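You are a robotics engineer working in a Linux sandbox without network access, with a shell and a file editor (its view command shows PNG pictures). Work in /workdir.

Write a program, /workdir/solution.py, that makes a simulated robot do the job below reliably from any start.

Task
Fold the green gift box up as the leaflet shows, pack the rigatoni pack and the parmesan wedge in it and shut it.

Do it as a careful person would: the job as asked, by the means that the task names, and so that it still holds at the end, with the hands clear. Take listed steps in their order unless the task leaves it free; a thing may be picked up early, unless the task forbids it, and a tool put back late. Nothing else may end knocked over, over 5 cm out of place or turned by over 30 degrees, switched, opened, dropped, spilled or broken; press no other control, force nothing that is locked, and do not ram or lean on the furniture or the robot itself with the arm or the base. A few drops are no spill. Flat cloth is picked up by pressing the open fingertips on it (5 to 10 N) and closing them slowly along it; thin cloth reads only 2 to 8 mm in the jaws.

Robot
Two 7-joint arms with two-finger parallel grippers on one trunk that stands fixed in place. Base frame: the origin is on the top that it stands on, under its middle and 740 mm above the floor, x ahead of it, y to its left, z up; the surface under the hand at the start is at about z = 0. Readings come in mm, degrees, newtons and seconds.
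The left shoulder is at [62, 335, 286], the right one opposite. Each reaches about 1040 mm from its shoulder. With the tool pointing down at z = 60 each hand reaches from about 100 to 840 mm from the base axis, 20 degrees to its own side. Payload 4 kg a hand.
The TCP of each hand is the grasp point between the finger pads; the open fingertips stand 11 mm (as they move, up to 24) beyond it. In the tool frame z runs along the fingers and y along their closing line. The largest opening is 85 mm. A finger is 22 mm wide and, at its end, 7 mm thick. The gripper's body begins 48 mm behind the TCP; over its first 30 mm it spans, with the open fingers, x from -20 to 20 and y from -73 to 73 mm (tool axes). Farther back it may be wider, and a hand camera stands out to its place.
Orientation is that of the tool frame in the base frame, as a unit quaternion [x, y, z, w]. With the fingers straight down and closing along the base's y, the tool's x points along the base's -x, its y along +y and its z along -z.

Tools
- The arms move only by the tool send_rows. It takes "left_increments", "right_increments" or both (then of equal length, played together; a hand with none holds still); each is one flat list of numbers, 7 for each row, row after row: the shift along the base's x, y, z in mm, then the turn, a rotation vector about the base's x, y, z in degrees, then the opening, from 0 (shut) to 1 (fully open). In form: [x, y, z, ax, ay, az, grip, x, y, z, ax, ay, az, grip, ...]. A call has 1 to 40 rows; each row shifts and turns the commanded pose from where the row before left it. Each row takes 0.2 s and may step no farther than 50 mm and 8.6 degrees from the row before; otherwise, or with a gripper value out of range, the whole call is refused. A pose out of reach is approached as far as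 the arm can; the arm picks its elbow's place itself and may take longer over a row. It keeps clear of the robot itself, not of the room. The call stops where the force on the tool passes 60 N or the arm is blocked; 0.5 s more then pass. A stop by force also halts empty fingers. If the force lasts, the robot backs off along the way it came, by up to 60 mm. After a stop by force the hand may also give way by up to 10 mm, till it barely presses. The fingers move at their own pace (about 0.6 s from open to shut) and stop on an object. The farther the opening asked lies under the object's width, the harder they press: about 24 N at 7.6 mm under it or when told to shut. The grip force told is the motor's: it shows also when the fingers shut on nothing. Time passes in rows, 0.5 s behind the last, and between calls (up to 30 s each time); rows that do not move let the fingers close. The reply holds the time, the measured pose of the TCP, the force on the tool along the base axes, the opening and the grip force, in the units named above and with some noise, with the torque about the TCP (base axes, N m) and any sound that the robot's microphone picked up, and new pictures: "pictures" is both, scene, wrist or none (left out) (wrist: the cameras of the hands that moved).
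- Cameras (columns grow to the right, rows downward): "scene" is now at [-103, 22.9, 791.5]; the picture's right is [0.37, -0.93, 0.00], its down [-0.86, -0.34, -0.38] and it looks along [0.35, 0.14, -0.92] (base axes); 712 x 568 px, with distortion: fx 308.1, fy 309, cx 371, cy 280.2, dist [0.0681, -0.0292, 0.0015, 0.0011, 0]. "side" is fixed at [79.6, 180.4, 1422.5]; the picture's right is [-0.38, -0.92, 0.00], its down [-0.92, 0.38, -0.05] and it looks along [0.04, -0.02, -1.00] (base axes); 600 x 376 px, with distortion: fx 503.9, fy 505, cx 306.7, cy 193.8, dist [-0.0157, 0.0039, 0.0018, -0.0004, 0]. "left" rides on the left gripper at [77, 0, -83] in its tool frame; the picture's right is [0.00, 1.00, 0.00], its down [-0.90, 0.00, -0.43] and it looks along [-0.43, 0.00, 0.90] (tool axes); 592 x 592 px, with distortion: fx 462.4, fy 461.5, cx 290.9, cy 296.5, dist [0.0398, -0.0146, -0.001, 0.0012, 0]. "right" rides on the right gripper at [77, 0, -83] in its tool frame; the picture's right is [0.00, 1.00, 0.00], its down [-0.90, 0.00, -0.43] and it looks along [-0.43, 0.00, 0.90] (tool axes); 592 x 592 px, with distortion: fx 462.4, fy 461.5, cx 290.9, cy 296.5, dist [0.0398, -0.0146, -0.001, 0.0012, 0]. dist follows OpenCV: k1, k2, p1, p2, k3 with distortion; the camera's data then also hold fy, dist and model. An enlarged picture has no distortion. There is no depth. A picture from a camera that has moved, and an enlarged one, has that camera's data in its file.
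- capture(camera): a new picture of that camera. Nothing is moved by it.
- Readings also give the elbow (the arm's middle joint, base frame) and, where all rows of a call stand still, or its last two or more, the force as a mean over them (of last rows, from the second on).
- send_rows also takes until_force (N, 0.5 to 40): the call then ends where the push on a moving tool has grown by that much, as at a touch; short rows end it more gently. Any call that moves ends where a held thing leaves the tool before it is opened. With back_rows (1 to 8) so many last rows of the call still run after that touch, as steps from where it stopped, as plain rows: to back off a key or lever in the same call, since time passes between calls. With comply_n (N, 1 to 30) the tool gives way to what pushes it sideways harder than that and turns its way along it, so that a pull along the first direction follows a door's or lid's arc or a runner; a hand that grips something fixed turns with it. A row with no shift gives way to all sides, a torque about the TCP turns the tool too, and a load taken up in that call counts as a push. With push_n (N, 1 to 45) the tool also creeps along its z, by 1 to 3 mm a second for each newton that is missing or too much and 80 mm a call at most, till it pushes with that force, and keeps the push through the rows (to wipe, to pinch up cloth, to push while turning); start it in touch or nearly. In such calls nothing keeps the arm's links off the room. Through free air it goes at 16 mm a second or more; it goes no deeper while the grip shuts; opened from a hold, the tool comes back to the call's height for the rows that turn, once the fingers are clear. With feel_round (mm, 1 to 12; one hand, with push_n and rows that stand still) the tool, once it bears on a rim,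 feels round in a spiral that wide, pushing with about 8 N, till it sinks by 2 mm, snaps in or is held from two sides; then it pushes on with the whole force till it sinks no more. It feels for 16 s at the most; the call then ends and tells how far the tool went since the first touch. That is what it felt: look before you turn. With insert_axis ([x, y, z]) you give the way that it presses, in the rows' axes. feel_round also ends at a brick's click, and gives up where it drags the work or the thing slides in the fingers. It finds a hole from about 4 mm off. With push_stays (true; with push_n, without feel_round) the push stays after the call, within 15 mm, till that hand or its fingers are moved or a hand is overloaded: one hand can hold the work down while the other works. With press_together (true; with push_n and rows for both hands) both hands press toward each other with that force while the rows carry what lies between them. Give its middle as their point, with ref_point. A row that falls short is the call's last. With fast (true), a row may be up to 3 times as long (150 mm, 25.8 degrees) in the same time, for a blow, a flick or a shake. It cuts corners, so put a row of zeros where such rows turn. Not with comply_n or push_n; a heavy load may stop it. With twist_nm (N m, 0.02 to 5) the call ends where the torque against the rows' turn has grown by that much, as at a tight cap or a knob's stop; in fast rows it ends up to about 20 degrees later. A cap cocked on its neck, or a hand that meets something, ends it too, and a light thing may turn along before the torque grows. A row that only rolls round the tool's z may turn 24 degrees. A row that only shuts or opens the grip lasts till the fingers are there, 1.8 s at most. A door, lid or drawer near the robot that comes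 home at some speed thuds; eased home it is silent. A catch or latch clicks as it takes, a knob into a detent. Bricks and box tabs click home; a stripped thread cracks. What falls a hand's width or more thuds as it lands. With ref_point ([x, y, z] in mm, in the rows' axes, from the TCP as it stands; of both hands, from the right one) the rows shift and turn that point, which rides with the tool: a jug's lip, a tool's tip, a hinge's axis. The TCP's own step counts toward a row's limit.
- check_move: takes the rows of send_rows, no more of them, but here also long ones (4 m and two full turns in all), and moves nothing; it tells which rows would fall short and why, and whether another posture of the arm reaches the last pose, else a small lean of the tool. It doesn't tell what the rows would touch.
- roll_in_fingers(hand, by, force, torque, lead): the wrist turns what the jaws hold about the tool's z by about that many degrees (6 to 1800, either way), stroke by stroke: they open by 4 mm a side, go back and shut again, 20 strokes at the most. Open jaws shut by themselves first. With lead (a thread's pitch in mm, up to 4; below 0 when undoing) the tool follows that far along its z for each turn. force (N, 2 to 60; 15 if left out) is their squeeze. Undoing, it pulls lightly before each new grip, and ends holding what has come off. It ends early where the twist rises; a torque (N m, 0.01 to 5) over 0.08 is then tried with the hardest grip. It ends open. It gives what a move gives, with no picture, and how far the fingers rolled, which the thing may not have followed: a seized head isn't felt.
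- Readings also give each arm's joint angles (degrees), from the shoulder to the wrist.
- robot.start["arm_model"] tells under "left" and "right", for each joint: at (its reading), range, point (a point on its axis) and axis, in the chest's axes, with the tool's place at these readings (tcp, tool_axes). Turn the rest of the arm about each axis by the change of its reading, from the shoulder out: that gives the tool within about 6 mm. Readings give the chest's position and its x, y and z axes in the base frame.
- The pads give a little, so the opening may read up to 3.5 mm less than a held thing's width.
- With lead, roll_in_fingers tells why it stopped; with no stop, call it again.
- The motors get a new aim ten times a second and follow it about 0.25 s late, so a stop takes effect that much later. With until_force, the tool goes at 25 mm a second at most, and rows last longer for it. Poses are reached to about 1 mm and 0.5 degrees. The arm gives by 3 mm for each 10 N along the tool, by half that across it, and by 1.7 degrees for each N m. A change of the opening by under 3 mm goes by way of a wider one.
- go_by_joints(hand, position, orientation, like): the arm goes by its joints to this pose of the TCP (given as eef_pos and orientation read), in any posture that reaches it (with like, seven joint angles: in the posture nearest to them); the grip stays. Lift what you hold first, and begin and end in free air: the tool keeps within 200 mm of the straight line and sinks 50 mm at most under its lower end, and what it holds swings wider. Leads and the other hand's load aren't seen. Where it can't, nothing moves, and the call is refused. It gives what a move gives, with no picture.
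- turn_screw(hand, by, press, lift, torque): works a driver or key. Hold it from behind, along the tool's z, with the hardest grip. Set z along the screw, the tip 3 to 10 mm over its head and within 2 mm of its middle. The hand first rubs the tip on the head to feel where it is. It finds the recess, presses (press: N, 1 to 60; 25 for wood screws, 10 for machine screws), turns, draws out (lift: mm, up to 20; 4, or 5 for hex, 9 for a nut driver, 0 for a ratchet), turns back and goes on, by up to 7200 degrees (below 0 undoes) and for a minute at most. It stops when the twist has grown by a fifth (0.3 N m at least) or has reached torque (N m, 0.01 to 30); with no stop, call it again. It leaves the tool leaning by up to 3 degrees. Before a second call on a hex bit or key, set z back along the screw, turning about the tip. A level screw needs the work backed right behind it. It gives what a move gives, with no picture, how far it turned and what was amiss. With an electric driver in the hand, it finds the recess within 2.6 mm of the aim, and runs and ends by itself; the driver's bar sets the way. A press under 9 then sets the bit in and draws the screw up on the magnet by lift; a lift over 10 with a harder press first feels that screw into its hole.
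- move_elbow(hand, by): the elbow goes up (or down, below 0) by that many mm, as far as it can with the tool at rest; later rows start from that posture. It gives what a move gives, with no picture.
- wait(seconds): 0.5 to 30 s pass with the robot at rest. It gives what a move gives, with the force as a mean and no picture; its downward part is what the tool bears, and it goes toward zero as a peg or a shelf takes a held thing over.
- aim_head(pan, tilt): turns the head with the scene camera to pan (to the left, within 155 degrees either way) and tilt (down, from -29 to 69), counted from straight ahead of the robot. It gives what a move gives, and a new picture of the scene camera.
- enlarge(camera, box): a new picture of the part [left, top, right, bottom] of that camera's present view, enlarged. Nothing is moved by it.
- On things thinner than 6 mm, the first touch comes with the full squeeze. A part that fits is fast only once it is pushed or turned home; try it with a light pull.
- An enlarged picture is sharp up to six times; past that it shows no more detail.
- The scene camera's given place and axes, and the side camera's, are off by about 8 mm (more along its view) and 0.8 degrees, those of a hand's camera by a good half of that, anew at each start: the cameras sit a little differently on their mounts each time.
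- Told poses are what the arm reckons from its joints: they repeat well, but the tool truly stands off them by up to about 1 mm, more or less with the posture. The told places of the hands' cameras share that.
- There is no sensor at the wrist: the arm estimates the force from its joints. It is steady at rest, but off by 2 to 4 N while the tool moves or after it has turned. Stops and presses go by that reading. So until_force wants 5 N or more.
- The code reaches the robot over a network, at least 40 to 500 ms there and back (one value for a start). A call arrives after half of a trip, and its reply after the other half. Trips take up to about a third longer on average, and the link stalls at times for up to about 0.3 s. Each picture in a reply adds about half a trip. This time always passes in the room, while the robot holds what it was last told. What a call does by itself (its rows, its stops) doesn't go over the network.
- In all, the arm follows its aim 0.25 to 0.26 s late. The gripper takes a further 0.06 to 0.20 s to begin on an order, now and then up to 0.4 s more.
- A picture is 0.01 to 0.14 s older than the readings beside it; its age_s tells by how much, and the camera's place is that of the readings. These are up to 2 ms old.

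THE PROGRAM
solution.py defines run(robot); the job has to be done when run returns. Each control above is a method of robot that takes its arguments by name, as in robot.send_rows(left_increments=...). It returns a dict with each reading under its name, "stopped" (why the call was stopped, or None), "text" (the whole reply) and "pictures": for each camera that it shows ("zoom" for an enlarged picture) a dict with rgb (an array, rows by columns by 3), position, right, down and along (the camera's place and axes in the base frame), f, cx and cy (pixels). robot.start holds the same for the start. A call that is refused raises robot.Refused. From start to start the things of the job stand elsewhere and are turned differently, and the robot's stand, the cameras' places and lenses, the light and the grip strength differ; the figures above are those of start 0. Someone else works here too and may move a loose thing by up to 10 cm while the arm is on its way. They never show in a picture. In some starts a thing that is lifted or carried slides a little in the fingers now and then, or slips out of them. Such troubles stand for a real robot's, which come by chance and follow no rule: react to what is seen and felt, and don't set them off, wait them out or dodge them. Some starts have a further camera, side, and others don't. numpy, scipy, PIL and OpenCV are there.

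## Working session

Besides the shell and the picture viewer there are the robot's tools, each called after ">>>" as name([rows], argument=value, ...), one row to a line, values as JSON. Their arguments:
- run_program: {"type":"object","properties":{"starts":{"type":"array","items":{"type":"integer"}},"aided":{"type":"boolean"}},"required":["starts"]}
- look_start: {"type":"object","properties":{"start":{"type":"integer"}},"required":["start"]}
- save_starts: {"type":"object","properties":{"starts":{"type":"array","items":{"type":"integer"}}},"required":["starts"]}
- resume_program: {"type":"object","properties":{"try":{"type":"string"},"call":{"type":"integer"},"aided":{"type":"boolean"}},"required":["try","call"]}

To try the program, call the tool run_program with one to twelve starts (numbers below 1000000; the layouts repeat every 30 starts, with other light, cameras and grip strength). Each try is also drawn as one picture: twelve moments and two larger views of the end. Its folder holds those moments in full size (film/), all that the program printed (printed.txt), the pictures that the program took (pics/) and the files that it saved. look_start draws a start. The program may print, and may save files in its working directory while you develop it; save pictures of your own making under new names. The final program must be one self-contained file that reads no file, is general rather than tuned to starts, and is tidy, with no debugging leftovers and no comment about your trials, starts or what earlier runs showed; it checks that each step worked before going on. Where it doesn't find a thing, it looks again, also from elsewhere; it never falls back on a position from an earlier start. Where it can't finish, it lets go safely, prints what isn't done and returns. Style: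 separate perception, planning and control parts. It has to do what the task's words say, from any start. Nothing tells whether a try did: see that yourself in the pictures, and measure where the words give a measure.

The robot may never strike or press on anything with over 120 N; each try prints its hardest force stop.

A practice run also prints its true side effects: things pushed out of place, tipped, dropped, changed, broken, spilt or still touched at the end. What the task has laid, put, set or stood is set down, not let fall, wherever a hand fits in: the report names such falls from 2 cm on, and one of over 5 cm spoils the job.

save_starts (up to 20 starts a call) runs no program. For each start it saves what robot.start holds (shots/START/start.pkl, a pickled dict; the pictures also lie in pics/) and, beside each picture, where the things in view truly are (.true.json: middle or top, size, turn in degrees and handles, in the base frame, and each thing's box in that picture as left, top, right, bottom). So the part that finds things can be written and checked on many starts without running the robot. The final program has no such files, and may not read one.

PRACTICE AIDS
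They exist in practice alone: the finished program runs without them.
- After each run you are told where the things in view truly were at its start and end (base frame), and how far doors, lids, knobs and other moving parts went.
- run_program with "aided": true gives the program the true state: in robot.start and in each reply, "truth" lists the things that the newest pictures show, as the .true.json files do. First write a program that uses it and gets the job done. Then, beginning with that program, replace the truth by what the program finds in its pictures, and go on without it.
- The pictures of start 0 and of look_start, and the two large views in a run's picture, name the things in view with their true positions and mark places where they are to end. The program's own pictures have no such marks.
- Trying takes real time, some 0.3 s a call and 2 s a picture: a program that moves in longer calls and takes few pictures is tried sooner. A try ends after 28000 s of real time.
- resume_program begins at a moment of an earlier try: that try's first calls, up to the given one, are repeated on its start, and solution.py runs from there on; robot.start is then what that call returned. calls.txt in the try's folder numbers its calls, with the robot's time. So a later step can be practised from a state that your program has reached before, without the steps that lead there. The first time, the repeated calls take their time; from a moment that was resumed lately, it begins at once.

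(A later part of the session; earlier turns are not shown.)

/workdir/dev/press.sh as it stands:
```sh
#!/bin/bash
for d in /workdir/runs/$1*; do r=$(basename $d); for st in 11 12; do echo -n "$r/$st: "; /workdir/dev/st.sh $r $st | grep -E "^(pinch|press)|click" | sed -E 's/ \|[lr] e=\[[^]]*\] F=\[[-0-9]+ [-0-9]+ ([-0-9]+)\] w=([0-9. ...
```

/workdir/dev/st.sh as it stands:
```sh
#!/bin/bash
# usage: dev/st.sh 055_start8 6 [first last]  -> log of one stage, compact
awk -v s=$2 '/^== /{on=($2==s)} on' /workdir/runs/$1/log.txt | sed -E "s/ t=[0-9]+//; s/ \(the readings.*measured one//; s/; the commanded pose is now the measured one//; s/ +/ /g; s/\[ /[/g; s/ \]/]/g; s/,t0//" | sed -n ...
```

```bash
cd /workdir; W=210 dev/st.sh 062_start86 1 | head -14; for r in runs/057_start{1,2,3,4,5,6} runs/058_start{42,47,49}; do for s in 11 12; do echo -n "$(basename $r | sed s/start//)/$s "; awk -v s=$s '/^== /{on=($2==s)} on' $r/log.txt | grep -E "^(press|left roll)|heard" | sed -E 's/.*heard.*/CLICK/; s/^(press [-0-9]+|left roll).*F=\[ *[-0-9]+ +[-0-9]+ +([-0-9]+)\].*,t[0-9.]+/\1 F\2/; s/ ([lr][OIEW][a-z]?|[FBLT])[-0-9]+( |$)/ /2g; s/press //' | tail -5 | paste -sd'|' | cut -c1-140; done; done
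```

```text
== 1 take the rigatoni pack out of the blank's way call 9
 FOOD rigatoni pack ('left', 'scene', 'right') [374.8 148.8 17.] None
 FOOD rigatoni pack ['left'] [391.7 158.1 17.3] None
 FOOD rigatoni pack ['left'] [393.5 157.8 17.6] None
grip rigatoni pack |l e=[0.4 -0. 4.3] F=[1 -1 -1] w=53.9 q=[25 37 1 116 -8 30 145] ey=226
 ! 23 send_rows the left upper arm leant on something, up to 113 N stopped in row 12 (left hand): the arm was blocked (upper arm on something outside)
 WIDE 23 left elbow 376 wrist 367
TROUBLE stopped in row 12 (left hand): the arm was blocked (upper arm on something outside) |l e=[0. 0. 0.] F=[0 0 -1] w=53.9 q=[-12 28 -5 137 0 19 154] ey=376 |r e=[0. 0. 0.] F=[-2 -2 -2] w=85.2 q=[20 -5 20 12
 ! 25 send_rows the left upper arm leant on something, up to 47 N stopped in row 4 (left hand): the arm was blocked (upper arm on something outside)
TROUBLE stopped in row 4 (left hand): the arm was blocked (upper arm on something outside) |l e=[0. 0. 0.] F=[0 0 1] w=67.6 q=[-12 27 -5 137 0 20 154] ey=376 |r e=[0. 0. 0.] F=[-1 -2 -2] w=85.2 q=[20 -5 20 122 
 ! 27 send_rows the left upper arm leant on something, up to 4 N
 LOOK 1 call 32 seen 50.3 -175.7 4.4
 FOOD rigatoni pack ('left', 'scene', 'right') [315.1 350.7 33.8] None
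057_1/11 CLICK|7 F18 B88 rS82 |left roll F-1 
057_1/12 CLICK|7 F16 lS80 |left roll F-1 L-17
057_2/11 7 F23 rS66 |3 F32 rS70 |CLICK|-1 F40 rS87 |left roll F-1 
057_2/12 7 F22 lS69 |3 F27 |CLICK|-1 F37 lS89 |left roll F1 L-16
057_3/11 7 F20 B87 rS69 |3 F28 |CLICK|-1 F36 L-16 rS90 |left roll F-1 
057_3/12 7 F16 lS79 |CLICK|3 F30 lS86 |left roll F0 
057_4/11 7 F16 B88 rS74 |CLICK|3 F25 rS81 |left roll F-1 L-17
057_4/12 7 F19 L-12 lS66 |3 F24 lS72 |CLICK|-1 F39 lS85 |left roll F0 L-15
057_5/11 CLICK|7 F17 B88 rS81 |left roll F0 L-16
057_5/12 CLICK|7 F19 lS81 |left roll F0 
057_6/11 CLICK|7 F19 B87 rS82 |left roll F0 L-16
057_6/12 7 F25 lS62 |CLICK|3 F30 lS80 |left roll F1 L-15
058_42/11 7 F22 B85 rS70 |3 F31 |CLICK|-1 F38 T15 rS91 |left roll F0 
058_42/12 7 F57 T16 lS98 |CLICK|7 F14 L-12 lS82 |left roll F1 L-15
058_47/11 CLICK|7 F15 B85 rS82 |left roll F0 
058_47/12 3 F34 lS59|-1 F42 lS62 |CLICK|-1 F25 L-11 lS83 |left roll F-2 L-14 
058_49/11 CLICK|7 F15 B88 rS81 |left roll F1 
058_49/12 CLICK|7 F18 T17 lS82 |left roll F-2 L-22
```

View /workdir/runs/062_start84/film.png

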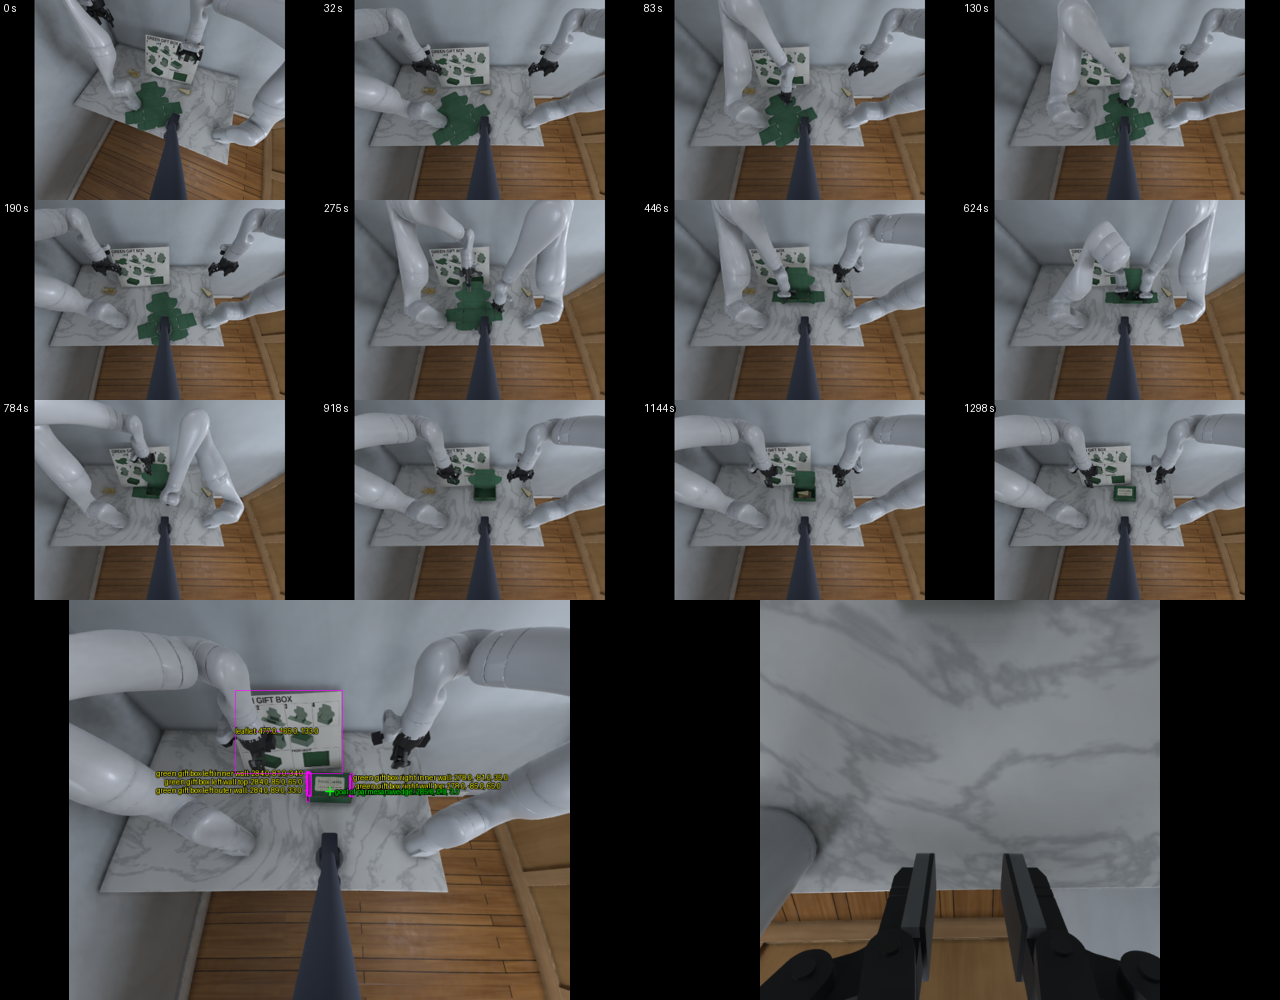

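```bash
cd /workdir; for r in runs/057_start* runs/058_start* runs/062_start*; do awk -v n=$(basename $r | sed s/start//) '/^== /{s=$2} /FOOD rigatoni/&&!y{match($0,/\) \[[^]]*\]/); y=substr($0,RSTART+2,RLENGTH-2)} /WIDE/{o=o" "s":"$5"/"$7} /leant|struck/{o=o" LEANT"s} END{if(o)print n,y,o}' $r/log.txt; done | cut -c1-170; grep -h "^ *!" runs/06[2]_start*/log.txt | grep -v "left the tool;\|heard: click, click$" | cut -c1-150 | sort | uniq | head; W=200 dev/st.sh 062_start88 11 | head -9;  W=200 dev/st.sh 062_start68 8 | grep -B3 TROUBLE | head; W=200 dev/st.sh 062_start68 9 | grep -B3 TROUBLE | head
```

```text
057_1 [308.6 305.1 -29.1]  :356/564 3:371/334 3:361/158 6:362/212
057_10 [187.7 441.1  17.3]  :341/529 13:362/487
057_11 [389.1 469.7 -50.3]  :302/467 13:362/477
057_18 [179.8 232.9  36.7]  1:312/387
057_2 [282.9 427.1  53.9]  :297/453 13:342/461
057_27 [259.3 204.9 -59. ]  13:385/210
057_3 [299.9 368.2  58.2]  :363/563 6:360/211 13:333/401 13:347/392 13:378/388 13:368/389
057_4 [305.7 262.9  17.6]  4:367/349 13:390/213
057_5 [197.3 138.9 -87.6]  13:364/211
057_6 [323.5 262.7 -13.2]  :282/453 13:398/210
057_7 [180.8 427.4  72.9]  :392/677 4:415/612 4:455/576 4:489/555 6:362/210 13:371/213
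057_8 [193.6 416.  -59.8]  :396/601
058_42 [297.1 373.6  80.2]  :371/577 13:340/450 13:363/433
058_43 [316.8 325.9  81.8]  :503/336 0:426/209 4:364/349
058_45 [393.  255.4 -78.9]  :337/507 3:362/163
058_49 [235.1 453.1 -80.7]  :348/542 3:361/159 13:391/579 13:448/556 13:494/543
058_52 [196.7 446.   33.8]  :335/514
058_53 [357.1 448.5   5.4]  :392/612 13:336/444
058_59 [364.7 359.8  12.4]  :376/565
062_60 [258.5 497.9   2.6]  :391/592 13:363/506
062_68 [190.2 415.6 -59.4]  :277/433
062_72 [292.1 367.1  80.8]  :358/550 13:340/449 13:363/432
062_74 [324.8 332.4 -61.9]  :326/508
062_80 [203.8 446.3 -63.9]  :377/675 4:447/626 4:502/595 4:532/578
062_81 [398.6 481.   41.7]  :367/565 13:340/420 13:375/432
062_82 [195.6 450.7  33.5]  :328/431 13:369/539 13:403/521 13:339/474 13:357/459
062_84 [317.4 471.   77.7]  :398/623 13:341/441
062_86 [374.8 148.8  17. ]  LEANT1 1:376/367 LEANT1 LEANT1
062_88 [392.7  70.9  -4.9]  1:373/362
   ! 188 send_rows stopped in row 4 (left hand): the force on the tool passed its limit at 60 N (the readings are from after the stop); the commanded 
   ! 23 send_rows the left upper arm leant on something, up to 113 N stopped in row 12 (left hand): the arm was blocked (upper arm on something outsid
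   ! 235 send_rows stopped in row 6 (left hand): the force on the tool passed its limit at 60 N (the readings are from after the stop); the commanded 
   ! 25 send_rows the left upper arm leant on something, up to 47 N stopped in row 4 (left hand): the arm was blocked (upper arm on something outside)
   ! 27 send_rows the left upper arm leant on something, up to 4 N
== 11 roll the right wall call 230
 ! 235 send_rows stopped in row 6 (left hand): the force on the tool passed its limit at 60 N (the readings are from after the stop); the commanded pose is now the mea
TROUBLE stopped in row 6 (left hand): the force on the tool passed its limit at 60 N |l e=[0. 0. 0.] F=[-1 -1 3] w=10.8 q=[28 33 -13 135 -5 6 -124] ey=229 |r e=[0. 0. 0.] F=[1 0 1] w=39.9 q=[24 -3 -4 
 LOOK 17 call 243 seen 295.7 54.6 0.8 rO -2 rS -3 rI 8
hold |l e=[0.4 -0. 12.6] F=[-4 3 35] w=10.5 q=[27 34 -13 135 -6 6 -122] ey=229
 LOOK 18 call 249 seen 295.8 54.5 0.8
inner table 0.2 felt 64.0 held True |r e=[0.4 -4.3 1.] F=[3 -10 6] w=10.5
I free |r e=[0.2 -0.4 0.2] F=[-1 1 1] w=10.5 q=[26 21 -6 135 3 24 56] ey=-270
over |r e=[1.2 -0.4 1.] F=[1 0 3] w=45.8 q=[-11 45 -52 130 11 10 140] ey=-394
 LOOK 11 call 185 seen 271.4 -55.5 -0.3
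entry |l e=[-0.1 -0.2 0.3] F=[0 -1 0] w=0.0 q=[1 31 -1 138 -77 40 -18] ey=331
 ! 188 send_rows stopped in row 4 (left hand): the force on the tool passed its limit at 60 N (the readings are from after the stop); the commanded pose is now the mea
TROUBLE stopped in row 4 (left hand): the force on the tool passed its limit at 60 N |l e=[0. 0. 0.] F=[1 -2 -1] w=0.0 q=[3 41 -3 134 -88 37 -9] ey=320 |r e=[0. 0. 0.] F=[2 -2 1] w=85.5 q=[39 34 -3 13
```

```bash
cd /workdir; wc -l src/*.py; cat dev/final.sh; cat dev/mk.sh
```

```text
  192 src/control.py
   23 src/head.py
  378 src/job.py
  133 src/model.py
  234 src/plan.py
  340 src/sight.py
  481 src/steps.py
 1781 total
#!/bin/bash
cd /workdir; python3 - <<'P'
import re
parts=[]
for n in ('head','control','model','sight','plan','steps','job'):
    lines=[re.sub(r'  # dry$','',l) for l in open(f'src/{n}.py').read().split('\n') if not l.endswith('# dev')]
    parts.append('\n'.join(lines).strip('\n'))
open('/tmp/final.py','w').write('\n\n\n'.join(parts)+'\n')
P
python3 -c "import ast;ast.parse(open('/tmp/final.py').read())"; wc -l /tmp/final.py
#!/bin/bash
# usage: dev/mk.sh [run:stage ...] <<E (run code) E
cd /workdir; python3 - "$@" > /tmp/states.py <<'P'
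import sys,pickle
S={}
for a in sys.argv[1:]:
    r,i=a.split(':'); d=pickle.load(open(f'runs/{r}/state{int(i):02d}.pkl','rb'))
    d['errors']={k:[float(x) for x in v] for k,v in d['errors'].items()}; d['foot']=d['foot'] and float(d['foot'])
    if d['box']: d['box']=(*map(float,d['box'][:3]),{k:float(v) for k,v in d['box'][3].items()})
    S[r,int(i)]=d
print('STATES =',S)
P
cat src/head.py src/control.py src/model.py src/sight.py src/plan.py src/steps.py src/job.py dev/truth.py /tmp/states.py - > solution.py; python3 -c "import ast;ast.parse(open('solution.py').read())"
```

```bash
cd /workdir; cat src/head.py src/control.py src/model.py
```

```text
"""Folds the green gift box as its leaflet shows, packs the rigatoni and the parmesan and shuts it."""
import re
from collections import namedtuple
from contextlib import suppress
from itertools import product

import cv2
import numpy as np
from scipy.ndimage import map_coordinates
from scipy.optimize import least_squares
from scipy.spatial.transform import Rotation


def wrapped(degrees):
    return (degrees + 180.0) % 360.0 - 180.0


def sind(degrees):
    return np.sin(np.radians(degrees))


def cosd(degrees):
    return np.cos(np.radians(degrees))
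# ---------------------------------------------------------------------------------------------
# Control: hand poses, rows, touch
# ---------------------------------------------------------------------------------------------
# A hand pose is the vector [x, y, z, lean_x, lean_y, facing, gap]: the middle between the ends of
# the fingers, the degrees by which the wrist leans toward +x and +y, the heading of the hand's
# camera (counted on without wrapping, so that the wrist never turns through its stop) and the
# opening in mm.
LEFT, RIGHT = 1, -1
HAND = {LEFT: "left", RIGHT: "right"}
FULL_GAP = 85.0
HALF_PAD = 11.0
WRIST_TO_TIP = 333.0
WIDEST_ELBOW = 360.0


class Trouble(Exception):
    """A step that did not work out."""


def shoulder(side):
    return np.array([62.0, side * 335.0, 286.0])


def finger_reach(gap):
    """How far the ends of the fingers stand beyond the TCP."""
    return np.sqrt(57.15 ** 2 - (gap / 2 - 5.3) ** 2) - 33.2


def tool_axes(pose):
    lean = Rotation.from_rotvec([-pose[4], pose[3], 0.0], degrees=True)
    return (lean * Rotation.from_euler("z", pose[5], degrees=True)).as_matrix() @ np.diag([1.0, -1.0, -1.0])


def tcp_of(pose):
    return pose[:3] - tool_axes(pose)[:, 2] * finger_reach(pose[6])


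def hand_pose(x, y, z, lean_x=0.0, lean_y=0.0, facing=0.0, gap=0.0):
    return np.array([x, y, z, lean_x, lean_y, facing, gap], float)


def shifted(pose, x=0.0, y=0.0, z=0.0):
    return pose + hand_pose(x, y, z)


def at_height(pose, z):
    return shifted(pose, z=z - pose[2])


def with_gap(pose, gap):
    return np.append(pose[:6], gap)


def withdrawn(pose, by):
    """The pose drawn back along the fingers."""
    return shifted(pose, *(-by * tool_axes(pose)[:, 2]))


def opened(pose, gap):
    """The pose with another opening and the wrist where it was."""
    return withdrawn(with_gap(pose, gap), finger_reach(pose[6]) - finger_reach(gap))


def wrist_of(pose):
    return withdrawn(pose, WRIST_TO_TIP)[:3]


def azimuth(side, pose):
    """The heading from the shoulder to the wrist. The last joint stands at its difference to the facing."""
    x, y = (wrist_of(pose) - shoulder(side))[:2]
    return np.degrees(np.arctan2(y, x))


def posture(side, pose):
    """About the joint angles for an upright hand at this pose, with the elbow up."""
    heading = azimuth(side, pose)
    return [-side * heading, 8.0, 0.0, 127.0, 0.0, 45.0, side * (heading - pose[5])]


class Hands:
    """Moves both hands along lists of poses and keeps track of what they were last told."""

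    def __init__(self, robot):
        self.robot = robot
        self.reply = robot.start
        self.clicks = 0
        self.aim = {side: self.measured(side, self._facing_by_joints(side)) for side in HAND}

    def _facing_by_joints(self, side):
        x, y = self.read(side, "eef_pos")[:2] - shoulder(side)[:2]
        return np.degrees(np.arctan2(y, x)) - side * self.read(side, "joint angles")[6]

    def read(self, side, name):
        return np.array(self.reply[f"{HAND[side]}_{name}"], float)

    def width(self, side):
        return float(self.read(side, "grip_width"))

    def astray(self, side, like=None):
        """Whether the arm has left the posture with the elbow up and the wrist unwound, or the one given."""
        return np.abs(self.read(side, "joint angles") - (like or posture(side, self.aim[side])))[[2, 4, 6]].max() > 20.0

    def give(self, side):
        """How far the fingers stand off their aim, which tells what pushes on them."""
        return (self.measured(side) - self.aim[side])[:3]

    def measured(self, side, facing_near=None):
        axes = Rotation.from_quat(self.read(side, "orientation")).as_matrix()
        gap = float(np.clip(self.read(side, "grip_width"), 0.0, FULL_GAP))
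        back = -axes[:, 2]
        lean = back[:2] / max(np.hypot(*back[:2]), 1e-9) * np.degrees(np.arccos(np.clip(back[2], -1, 1)))
        camera = Rotation.from_rotvec([lean[1], -lean[0], 0.0], degrees=True).apply(axes[:, 0])
        near = self.aim[side][5] if facing_near is None else facing_near
        facing = near + wrapped(np.degrees(np.arctan2(camera[1], camera[0])) - near)
        return hand_pose(*(self.read(side, "eef_pos") + axes[:, 2] * finger_reach(gap)), *lean, facing, gap)

    def move(self, paths, step=45.0, turn=8.0, carrying=False, **options):
        """Plays the paths {side: pose or list of poses} together, pose by pose."""
        todo = self._subdivided(paths, step, turn)
        while len(next(iter(todo.values()))):
            rows = {f"{HAND[side]}_increments": self._rows([self.aim[side], *line[:40]]) for side, line in todo.items()}
            self.reply = self.robot.send_rows(**rows, **options)
            lines = self.reply["text"].splitlines()
            self.clicks += sum(line.count("click") for line in lines if line.startswith("heard"))
            self.aim |= {side: line[:40][-1] for side, line in todo.items()}
            stop = self.reply["stopped"]
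            if not stop:
                todo = {side: line[40:] for side, line in todo.items()}
                self._check_reach(lines, todo)
                continue
            aims = {side: [aim] for side, aim in self.aim.items()}
            self.aim = {side: with_gap(self.measured(side), aim[6]) for side, aim in self.aim.items()}
            if carrying or "left the tool" not in stop:
                raise Trouble(stop)
            row = int(re.search(r"row (\d+)", stop).group(1))
            todo = self._subdivided(aims | {side: line[row - 1:] for side, line in todo.items()}, step, turn)

    def _check_reach(self, lines, sides):
        for line in lines:
            if "out of reach" in line:
                self.aim |= {side: with_gap(self.measured(side), self.aim[side][6]) for side in sides}
                raise Trouble(line)

    def _subdivided(self, paths, step, turn):
        """The paths from the present aim on, with one pose for each row."""
        paths = {side: np.atleast_2d(path) for side, path in paths.items()}
        lines = {side: [self.aim[side]] for side in paths}
        for i in range(max(len(path) for path in paths.values())):
            legs = {side: (lines[side][-1], path[min(i, len(path) - 1)]) for side, path in paths.items()}
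            count = max(self._rows_needed(a, b, step, turn) for a, b in legs.values())
            for side, (a, b) in legs.items():
                lines[side] += [a + (b - a) * k / count for k in range(1, count + 1)]
        return {side: line[1:] for side, line in lines.items()}

    @staticmethod
    def _rows_needed(a, b, step, turn):
        angle = np.hypot(*(b - a)[3:5]) + abs(b[5] - a[5])
        way = np.linalg.norm((b - a)[:3]) + 0.42 * np.hypot(*(b - a)[3:5]) + 0.2 * abs(b[6] - a[6])
        return max(1, int(np.ceil(way / step - 1e-6)), int(np.ceil(angle / turn - 1e-6)))

    @staticmethod
    def _rows(poses):
        rows = []
        for a, b in zip(poses, poses[1:]):
            turn = Rotation.from_matrix(tool_axes(b) @ tool_axes(a).T).as_rotvec(degrees=True)
            rows += [*(tcp_of(b) - tcp_of(a)), *turn, np.clip(b[6] / FULL_GAP, 0.0, 1.0)]
        return [round(float(value), 4) for value in rows]

    def wait(self, seconds):
        self.reply = self.robot.wait(seconds=float(seconds))

    def draw_elbow_in(self, side):
        """Raises an elbow that has swung out to the side, where the room may have a wall."""
        if side * self.read(side, "elbow")[1] > WIDEST_ELBOW:
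            self.reply = self.robot.move_elbow(hand=HAND[side], by=60.0)

    def go_by_joints(self, side, pose, like=None):
        """Goes through free air to the pose, with the elbow up and the wrist unwound, or in a posture `like` this."""
        pose, like = with_gap(pose, self.aim[side][6]), like or posture(side, pose)
        for _ in range(3):
            self.reply = self.robot.go_by_joints(hand=HAND[side], position=tcp_of(pose).tolist(), like=like,
                                                 orientation=Rotation.from_matrix(tool_axes(pose)).as_quat().tolist())
            self.aim[side] = pose
            if self.reply["stopped"]:
                self.aim = {side: with_gap(self.measured(side, self._facing_by_joints(side)), aim[6])
                            for side, aim in self.aim.items()}
                raise Trouble(self.reply["stopped"])
            if not self.astray(side, like):
                return
            log('   ASTRAY', side, self.read(side, "joint angles"), np.array(like))  # dev


# ---------------------------------------------------------------------------------------------
# The box: panels, creases and where they stand
# ---------------------------------------------------------------------------------------------
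# Box frame: the origin lies under the middle of the floor, u points to the lid, v to the left.
CARD = 3.0
HALF_DEPTH, HALF_WIDTH = 54.2, 88.2
WALL, LID, TUCK = 63.0, 104.6, 57.5
LID_HINGE = HALF_DEPTH + WALL
TUCK_HINGE = LID_HINGE + LID
EAR_HINGE, WING_HINGE = 85.0, 77.0
STRIP = 6.8
INNER_HINGE = HALF_WIDTH + WALL + STRIP
STRIP_MIDDLE = INNER_HINGE - STRIP / 2
INNER = 63.0


def _creases():
    """{panel: (parent, a point on its crease, the way the flat panel points from there)}"""
    creases = {"front": ("floor", (-HALF_DEPTH, 0.0), (-1.0, 0.0)),
               "back": ("floor", (HALF_DEPTH, 0.0), (1.0, 0.0)),
               "lid": ("back", (LID_HINGE, 0.0), (1.0, 0.0)),
               "tuck": ("lid", (TUCK_HINGE, 0.0), (1.0, 0.0))}
    for side, name in HAND.items():
        for panel, parent, v in (("front ear", "front", EAR_HINGE), ("back ear", "back", EAR_HINGE),
                                 ("wing", "lid", WING_HINGE), ("outer", "floor", HALF_WIDTH),
                                 ("strip", f"{name} outer", HALF_WIDTH + WALL),
                                 ("inner", f"{name} strip", INNER_HINGE)):
            creases[f"{name} {panel}"] = (parent, (0.0, side * v), (0.0, float(side)))
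    return creases


def _outlines():
    """{panel: corners of the flat panel}"""
    def both_sides(half):
        return half + [(u, -v) for u, v in reversed(half)]

    end = TUCK_HINGE + TUCK
    outlines = {"floor": both_sides([(-HALF_DEPTH, HALF_WIDTH), (HALF_DEPTH, HALF_WIDTH)]),
                "front": both_sides([(-LID_HINGE, EAR_HINGE), (-HALF_DEPTH, EAR_HINGE)]),
                "back": both_sides([(HALF_DEPTH, EAR_HINGE), (LID_HINGE, EAR_HINGE)]),
                "lid": both_sides([(LID_HINGE, WING_HINGE), (TUCK_HINGE, WING_HINGE)]),
                "tuck": both_sides([(TUCK_HINGE, 73.0)] + [(end - 20 + 20 * sind(a), 53 + 20 * cosd(a))
                                                          for a in (0, 30, 60, 90)])}
    ear = [(58.8, EAR_HINGE), (62.2, 135.0), (100.8, 135.0), (115.0, 109.5), (116.3, EAR_HINGE)]
    halves = {"back ear": ear, "front ear": [(-u, v) for u, v in ear],
              "wing": [(120.5, WING_HINGE), (122.0, 85.0), (126.0, 95.0), (132.5, 104.0), (141.5, 114.0),
                       (152.5, 123.0), (166.5, 132.0), (197.8, 132.0), (217.2, WING_HINGE)],
              "outer": [(-56.5, HALF_WIDTH), (-56.5, HALF_WIDTH + WALL), (56.5, HALF_WIDTH + WALL), (56.5, HALF_WIDTH)],
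              "strip": [(-56.5, HALF_WIDTH + WALL), (-52.5, INNER_HINGE), (52.5, INNER_HINGE),
                        (56.5, HALF_WIDTH + WALL)],
              "inner": [(-52.3, INNER_HINGE), (-49.3, INNER_HINGE + INNER), (49.3, INNER_HINGE + INNER),
                        (52.3, INNER_HINGE)]}
    for side, name in HAND.items():
        outlines.update({f"{name} {panel}": [(u, side * v) for u, v in half] for panel, half in halves.items()})
    return {panel: np.array(corners) for panel, corners in outlines.items()}


CREASES = _creases()
OUTLINES = _outlines()


def children(panel):
    return [name for name, (parent, _, _) in CREASES.items() if parent == panel]


def both(panel, angle):
    return {f"{name} {panel}": angle for name in HAND.values()}


class Frame:
    """A place and a heading on the table."""

    def __init__(self, x, y, yaw):
        self.x, self.y, self.yaw = float(x), float(y), float(yaw)
        self.turn = np.array([[cosd(yaw), -sind(yaw)], [sind(yaw), cosd(yaw)]])

    def placed(self, points):
        return np.asarray(points) @ self.turn.T + [self.x, self.y]

    def local(self, points):
        return (np.asarray(points) - [self.x, self.y]) @ self.turn

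    def distance(self, other):
        return np.hypot(self.x - other.x, self.y - other.y)

    def pose(self, u, v, z, lean_u=0.0, lean_v=0.0, facing=0.0, gap=0.0):
        """A hand pose given in this frame."""
        return hand_pose(*self.placed([u, v]), z, *(self.turn @ [lean_u, lean_v]), facing + self.yaw, gap)


class Box(Frame):
    """Where the box stands and how far each crease is folded, in degrees."""

    def __init__(self, x, y, yaw, folds=None):
        super().__init__(x, y, yaw)
        self.folds = {panel: 0.0 for panel in CREASES} | (folds or {})

    def moved_to(self, x, y, yaw):
        return Box(x, y, yaw, self.folds)

    def folded(self, folds):
        return Box(self.x, self.y, self.yaw, self.folds | folds)

    def frames(self):
        """{panel: 4 x 4 matrix from the flat blank's coordinates to the base frame}"""
        floor = np.eye(4)
        floor[:2, :2], floor[:2, 3] = self.turn, (self.x, self.y)
        frames = {"floor": floor}
        for panel, (parent, point, way) in CREASES.items():
            turn = np.eye(4)
            turn[:3, :3] = cv2.Rodrigues(np.array([way[1], -way[0], 0.0]) * np.radians(self.folds[panel]))[0]
            pivot = np.array([*point, CARD / 2])
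            turn[:3, 3] = pivot - turn[:3, :3] @ pivot
            frames[panel] = frames[parent] @ turn
        return frames

    def spot(self, panel, u, v, z=CARD / 2):
        """Where a point of the flat blank is now, in the box frame."""
        return (self.moved_to(0.0, 0.0, 0.0).frames()[panel] @ [u, v, z, 1.0])[:3]


# What goes into the box, in the order of packing: its outline round its centre of area, whether it is
# pale, the height of the finger ends when they grip it, the least and the most that the grip then
# reads, and the height and opening at which the fingers let go of it between the walls.
Food = namedtuple("Food", "name outline pale grip_height widths packed_height packed_gap")
FOODS = (Food("rigatoni pack", ((-54, -26), (54, -26), (54, 26), (-54, 26)), False, 7.0, (44.0, 58.0), 23.0, 60.0),
         Food("parmesan wedge", ((-39, -24), (59, -5), (59, 5), (-39, 24)), True, 4.0, (22.0, 48.0), 27.0, 54.0))
FOOD_MIDDLE = 10.0

# The leaflet stands behind the work and leans back; its lowest pictures seem to lie so far behind its foot.
LEAFLET_LEAN, LEAFLET_MARGIN = 27.0, 22.0
```

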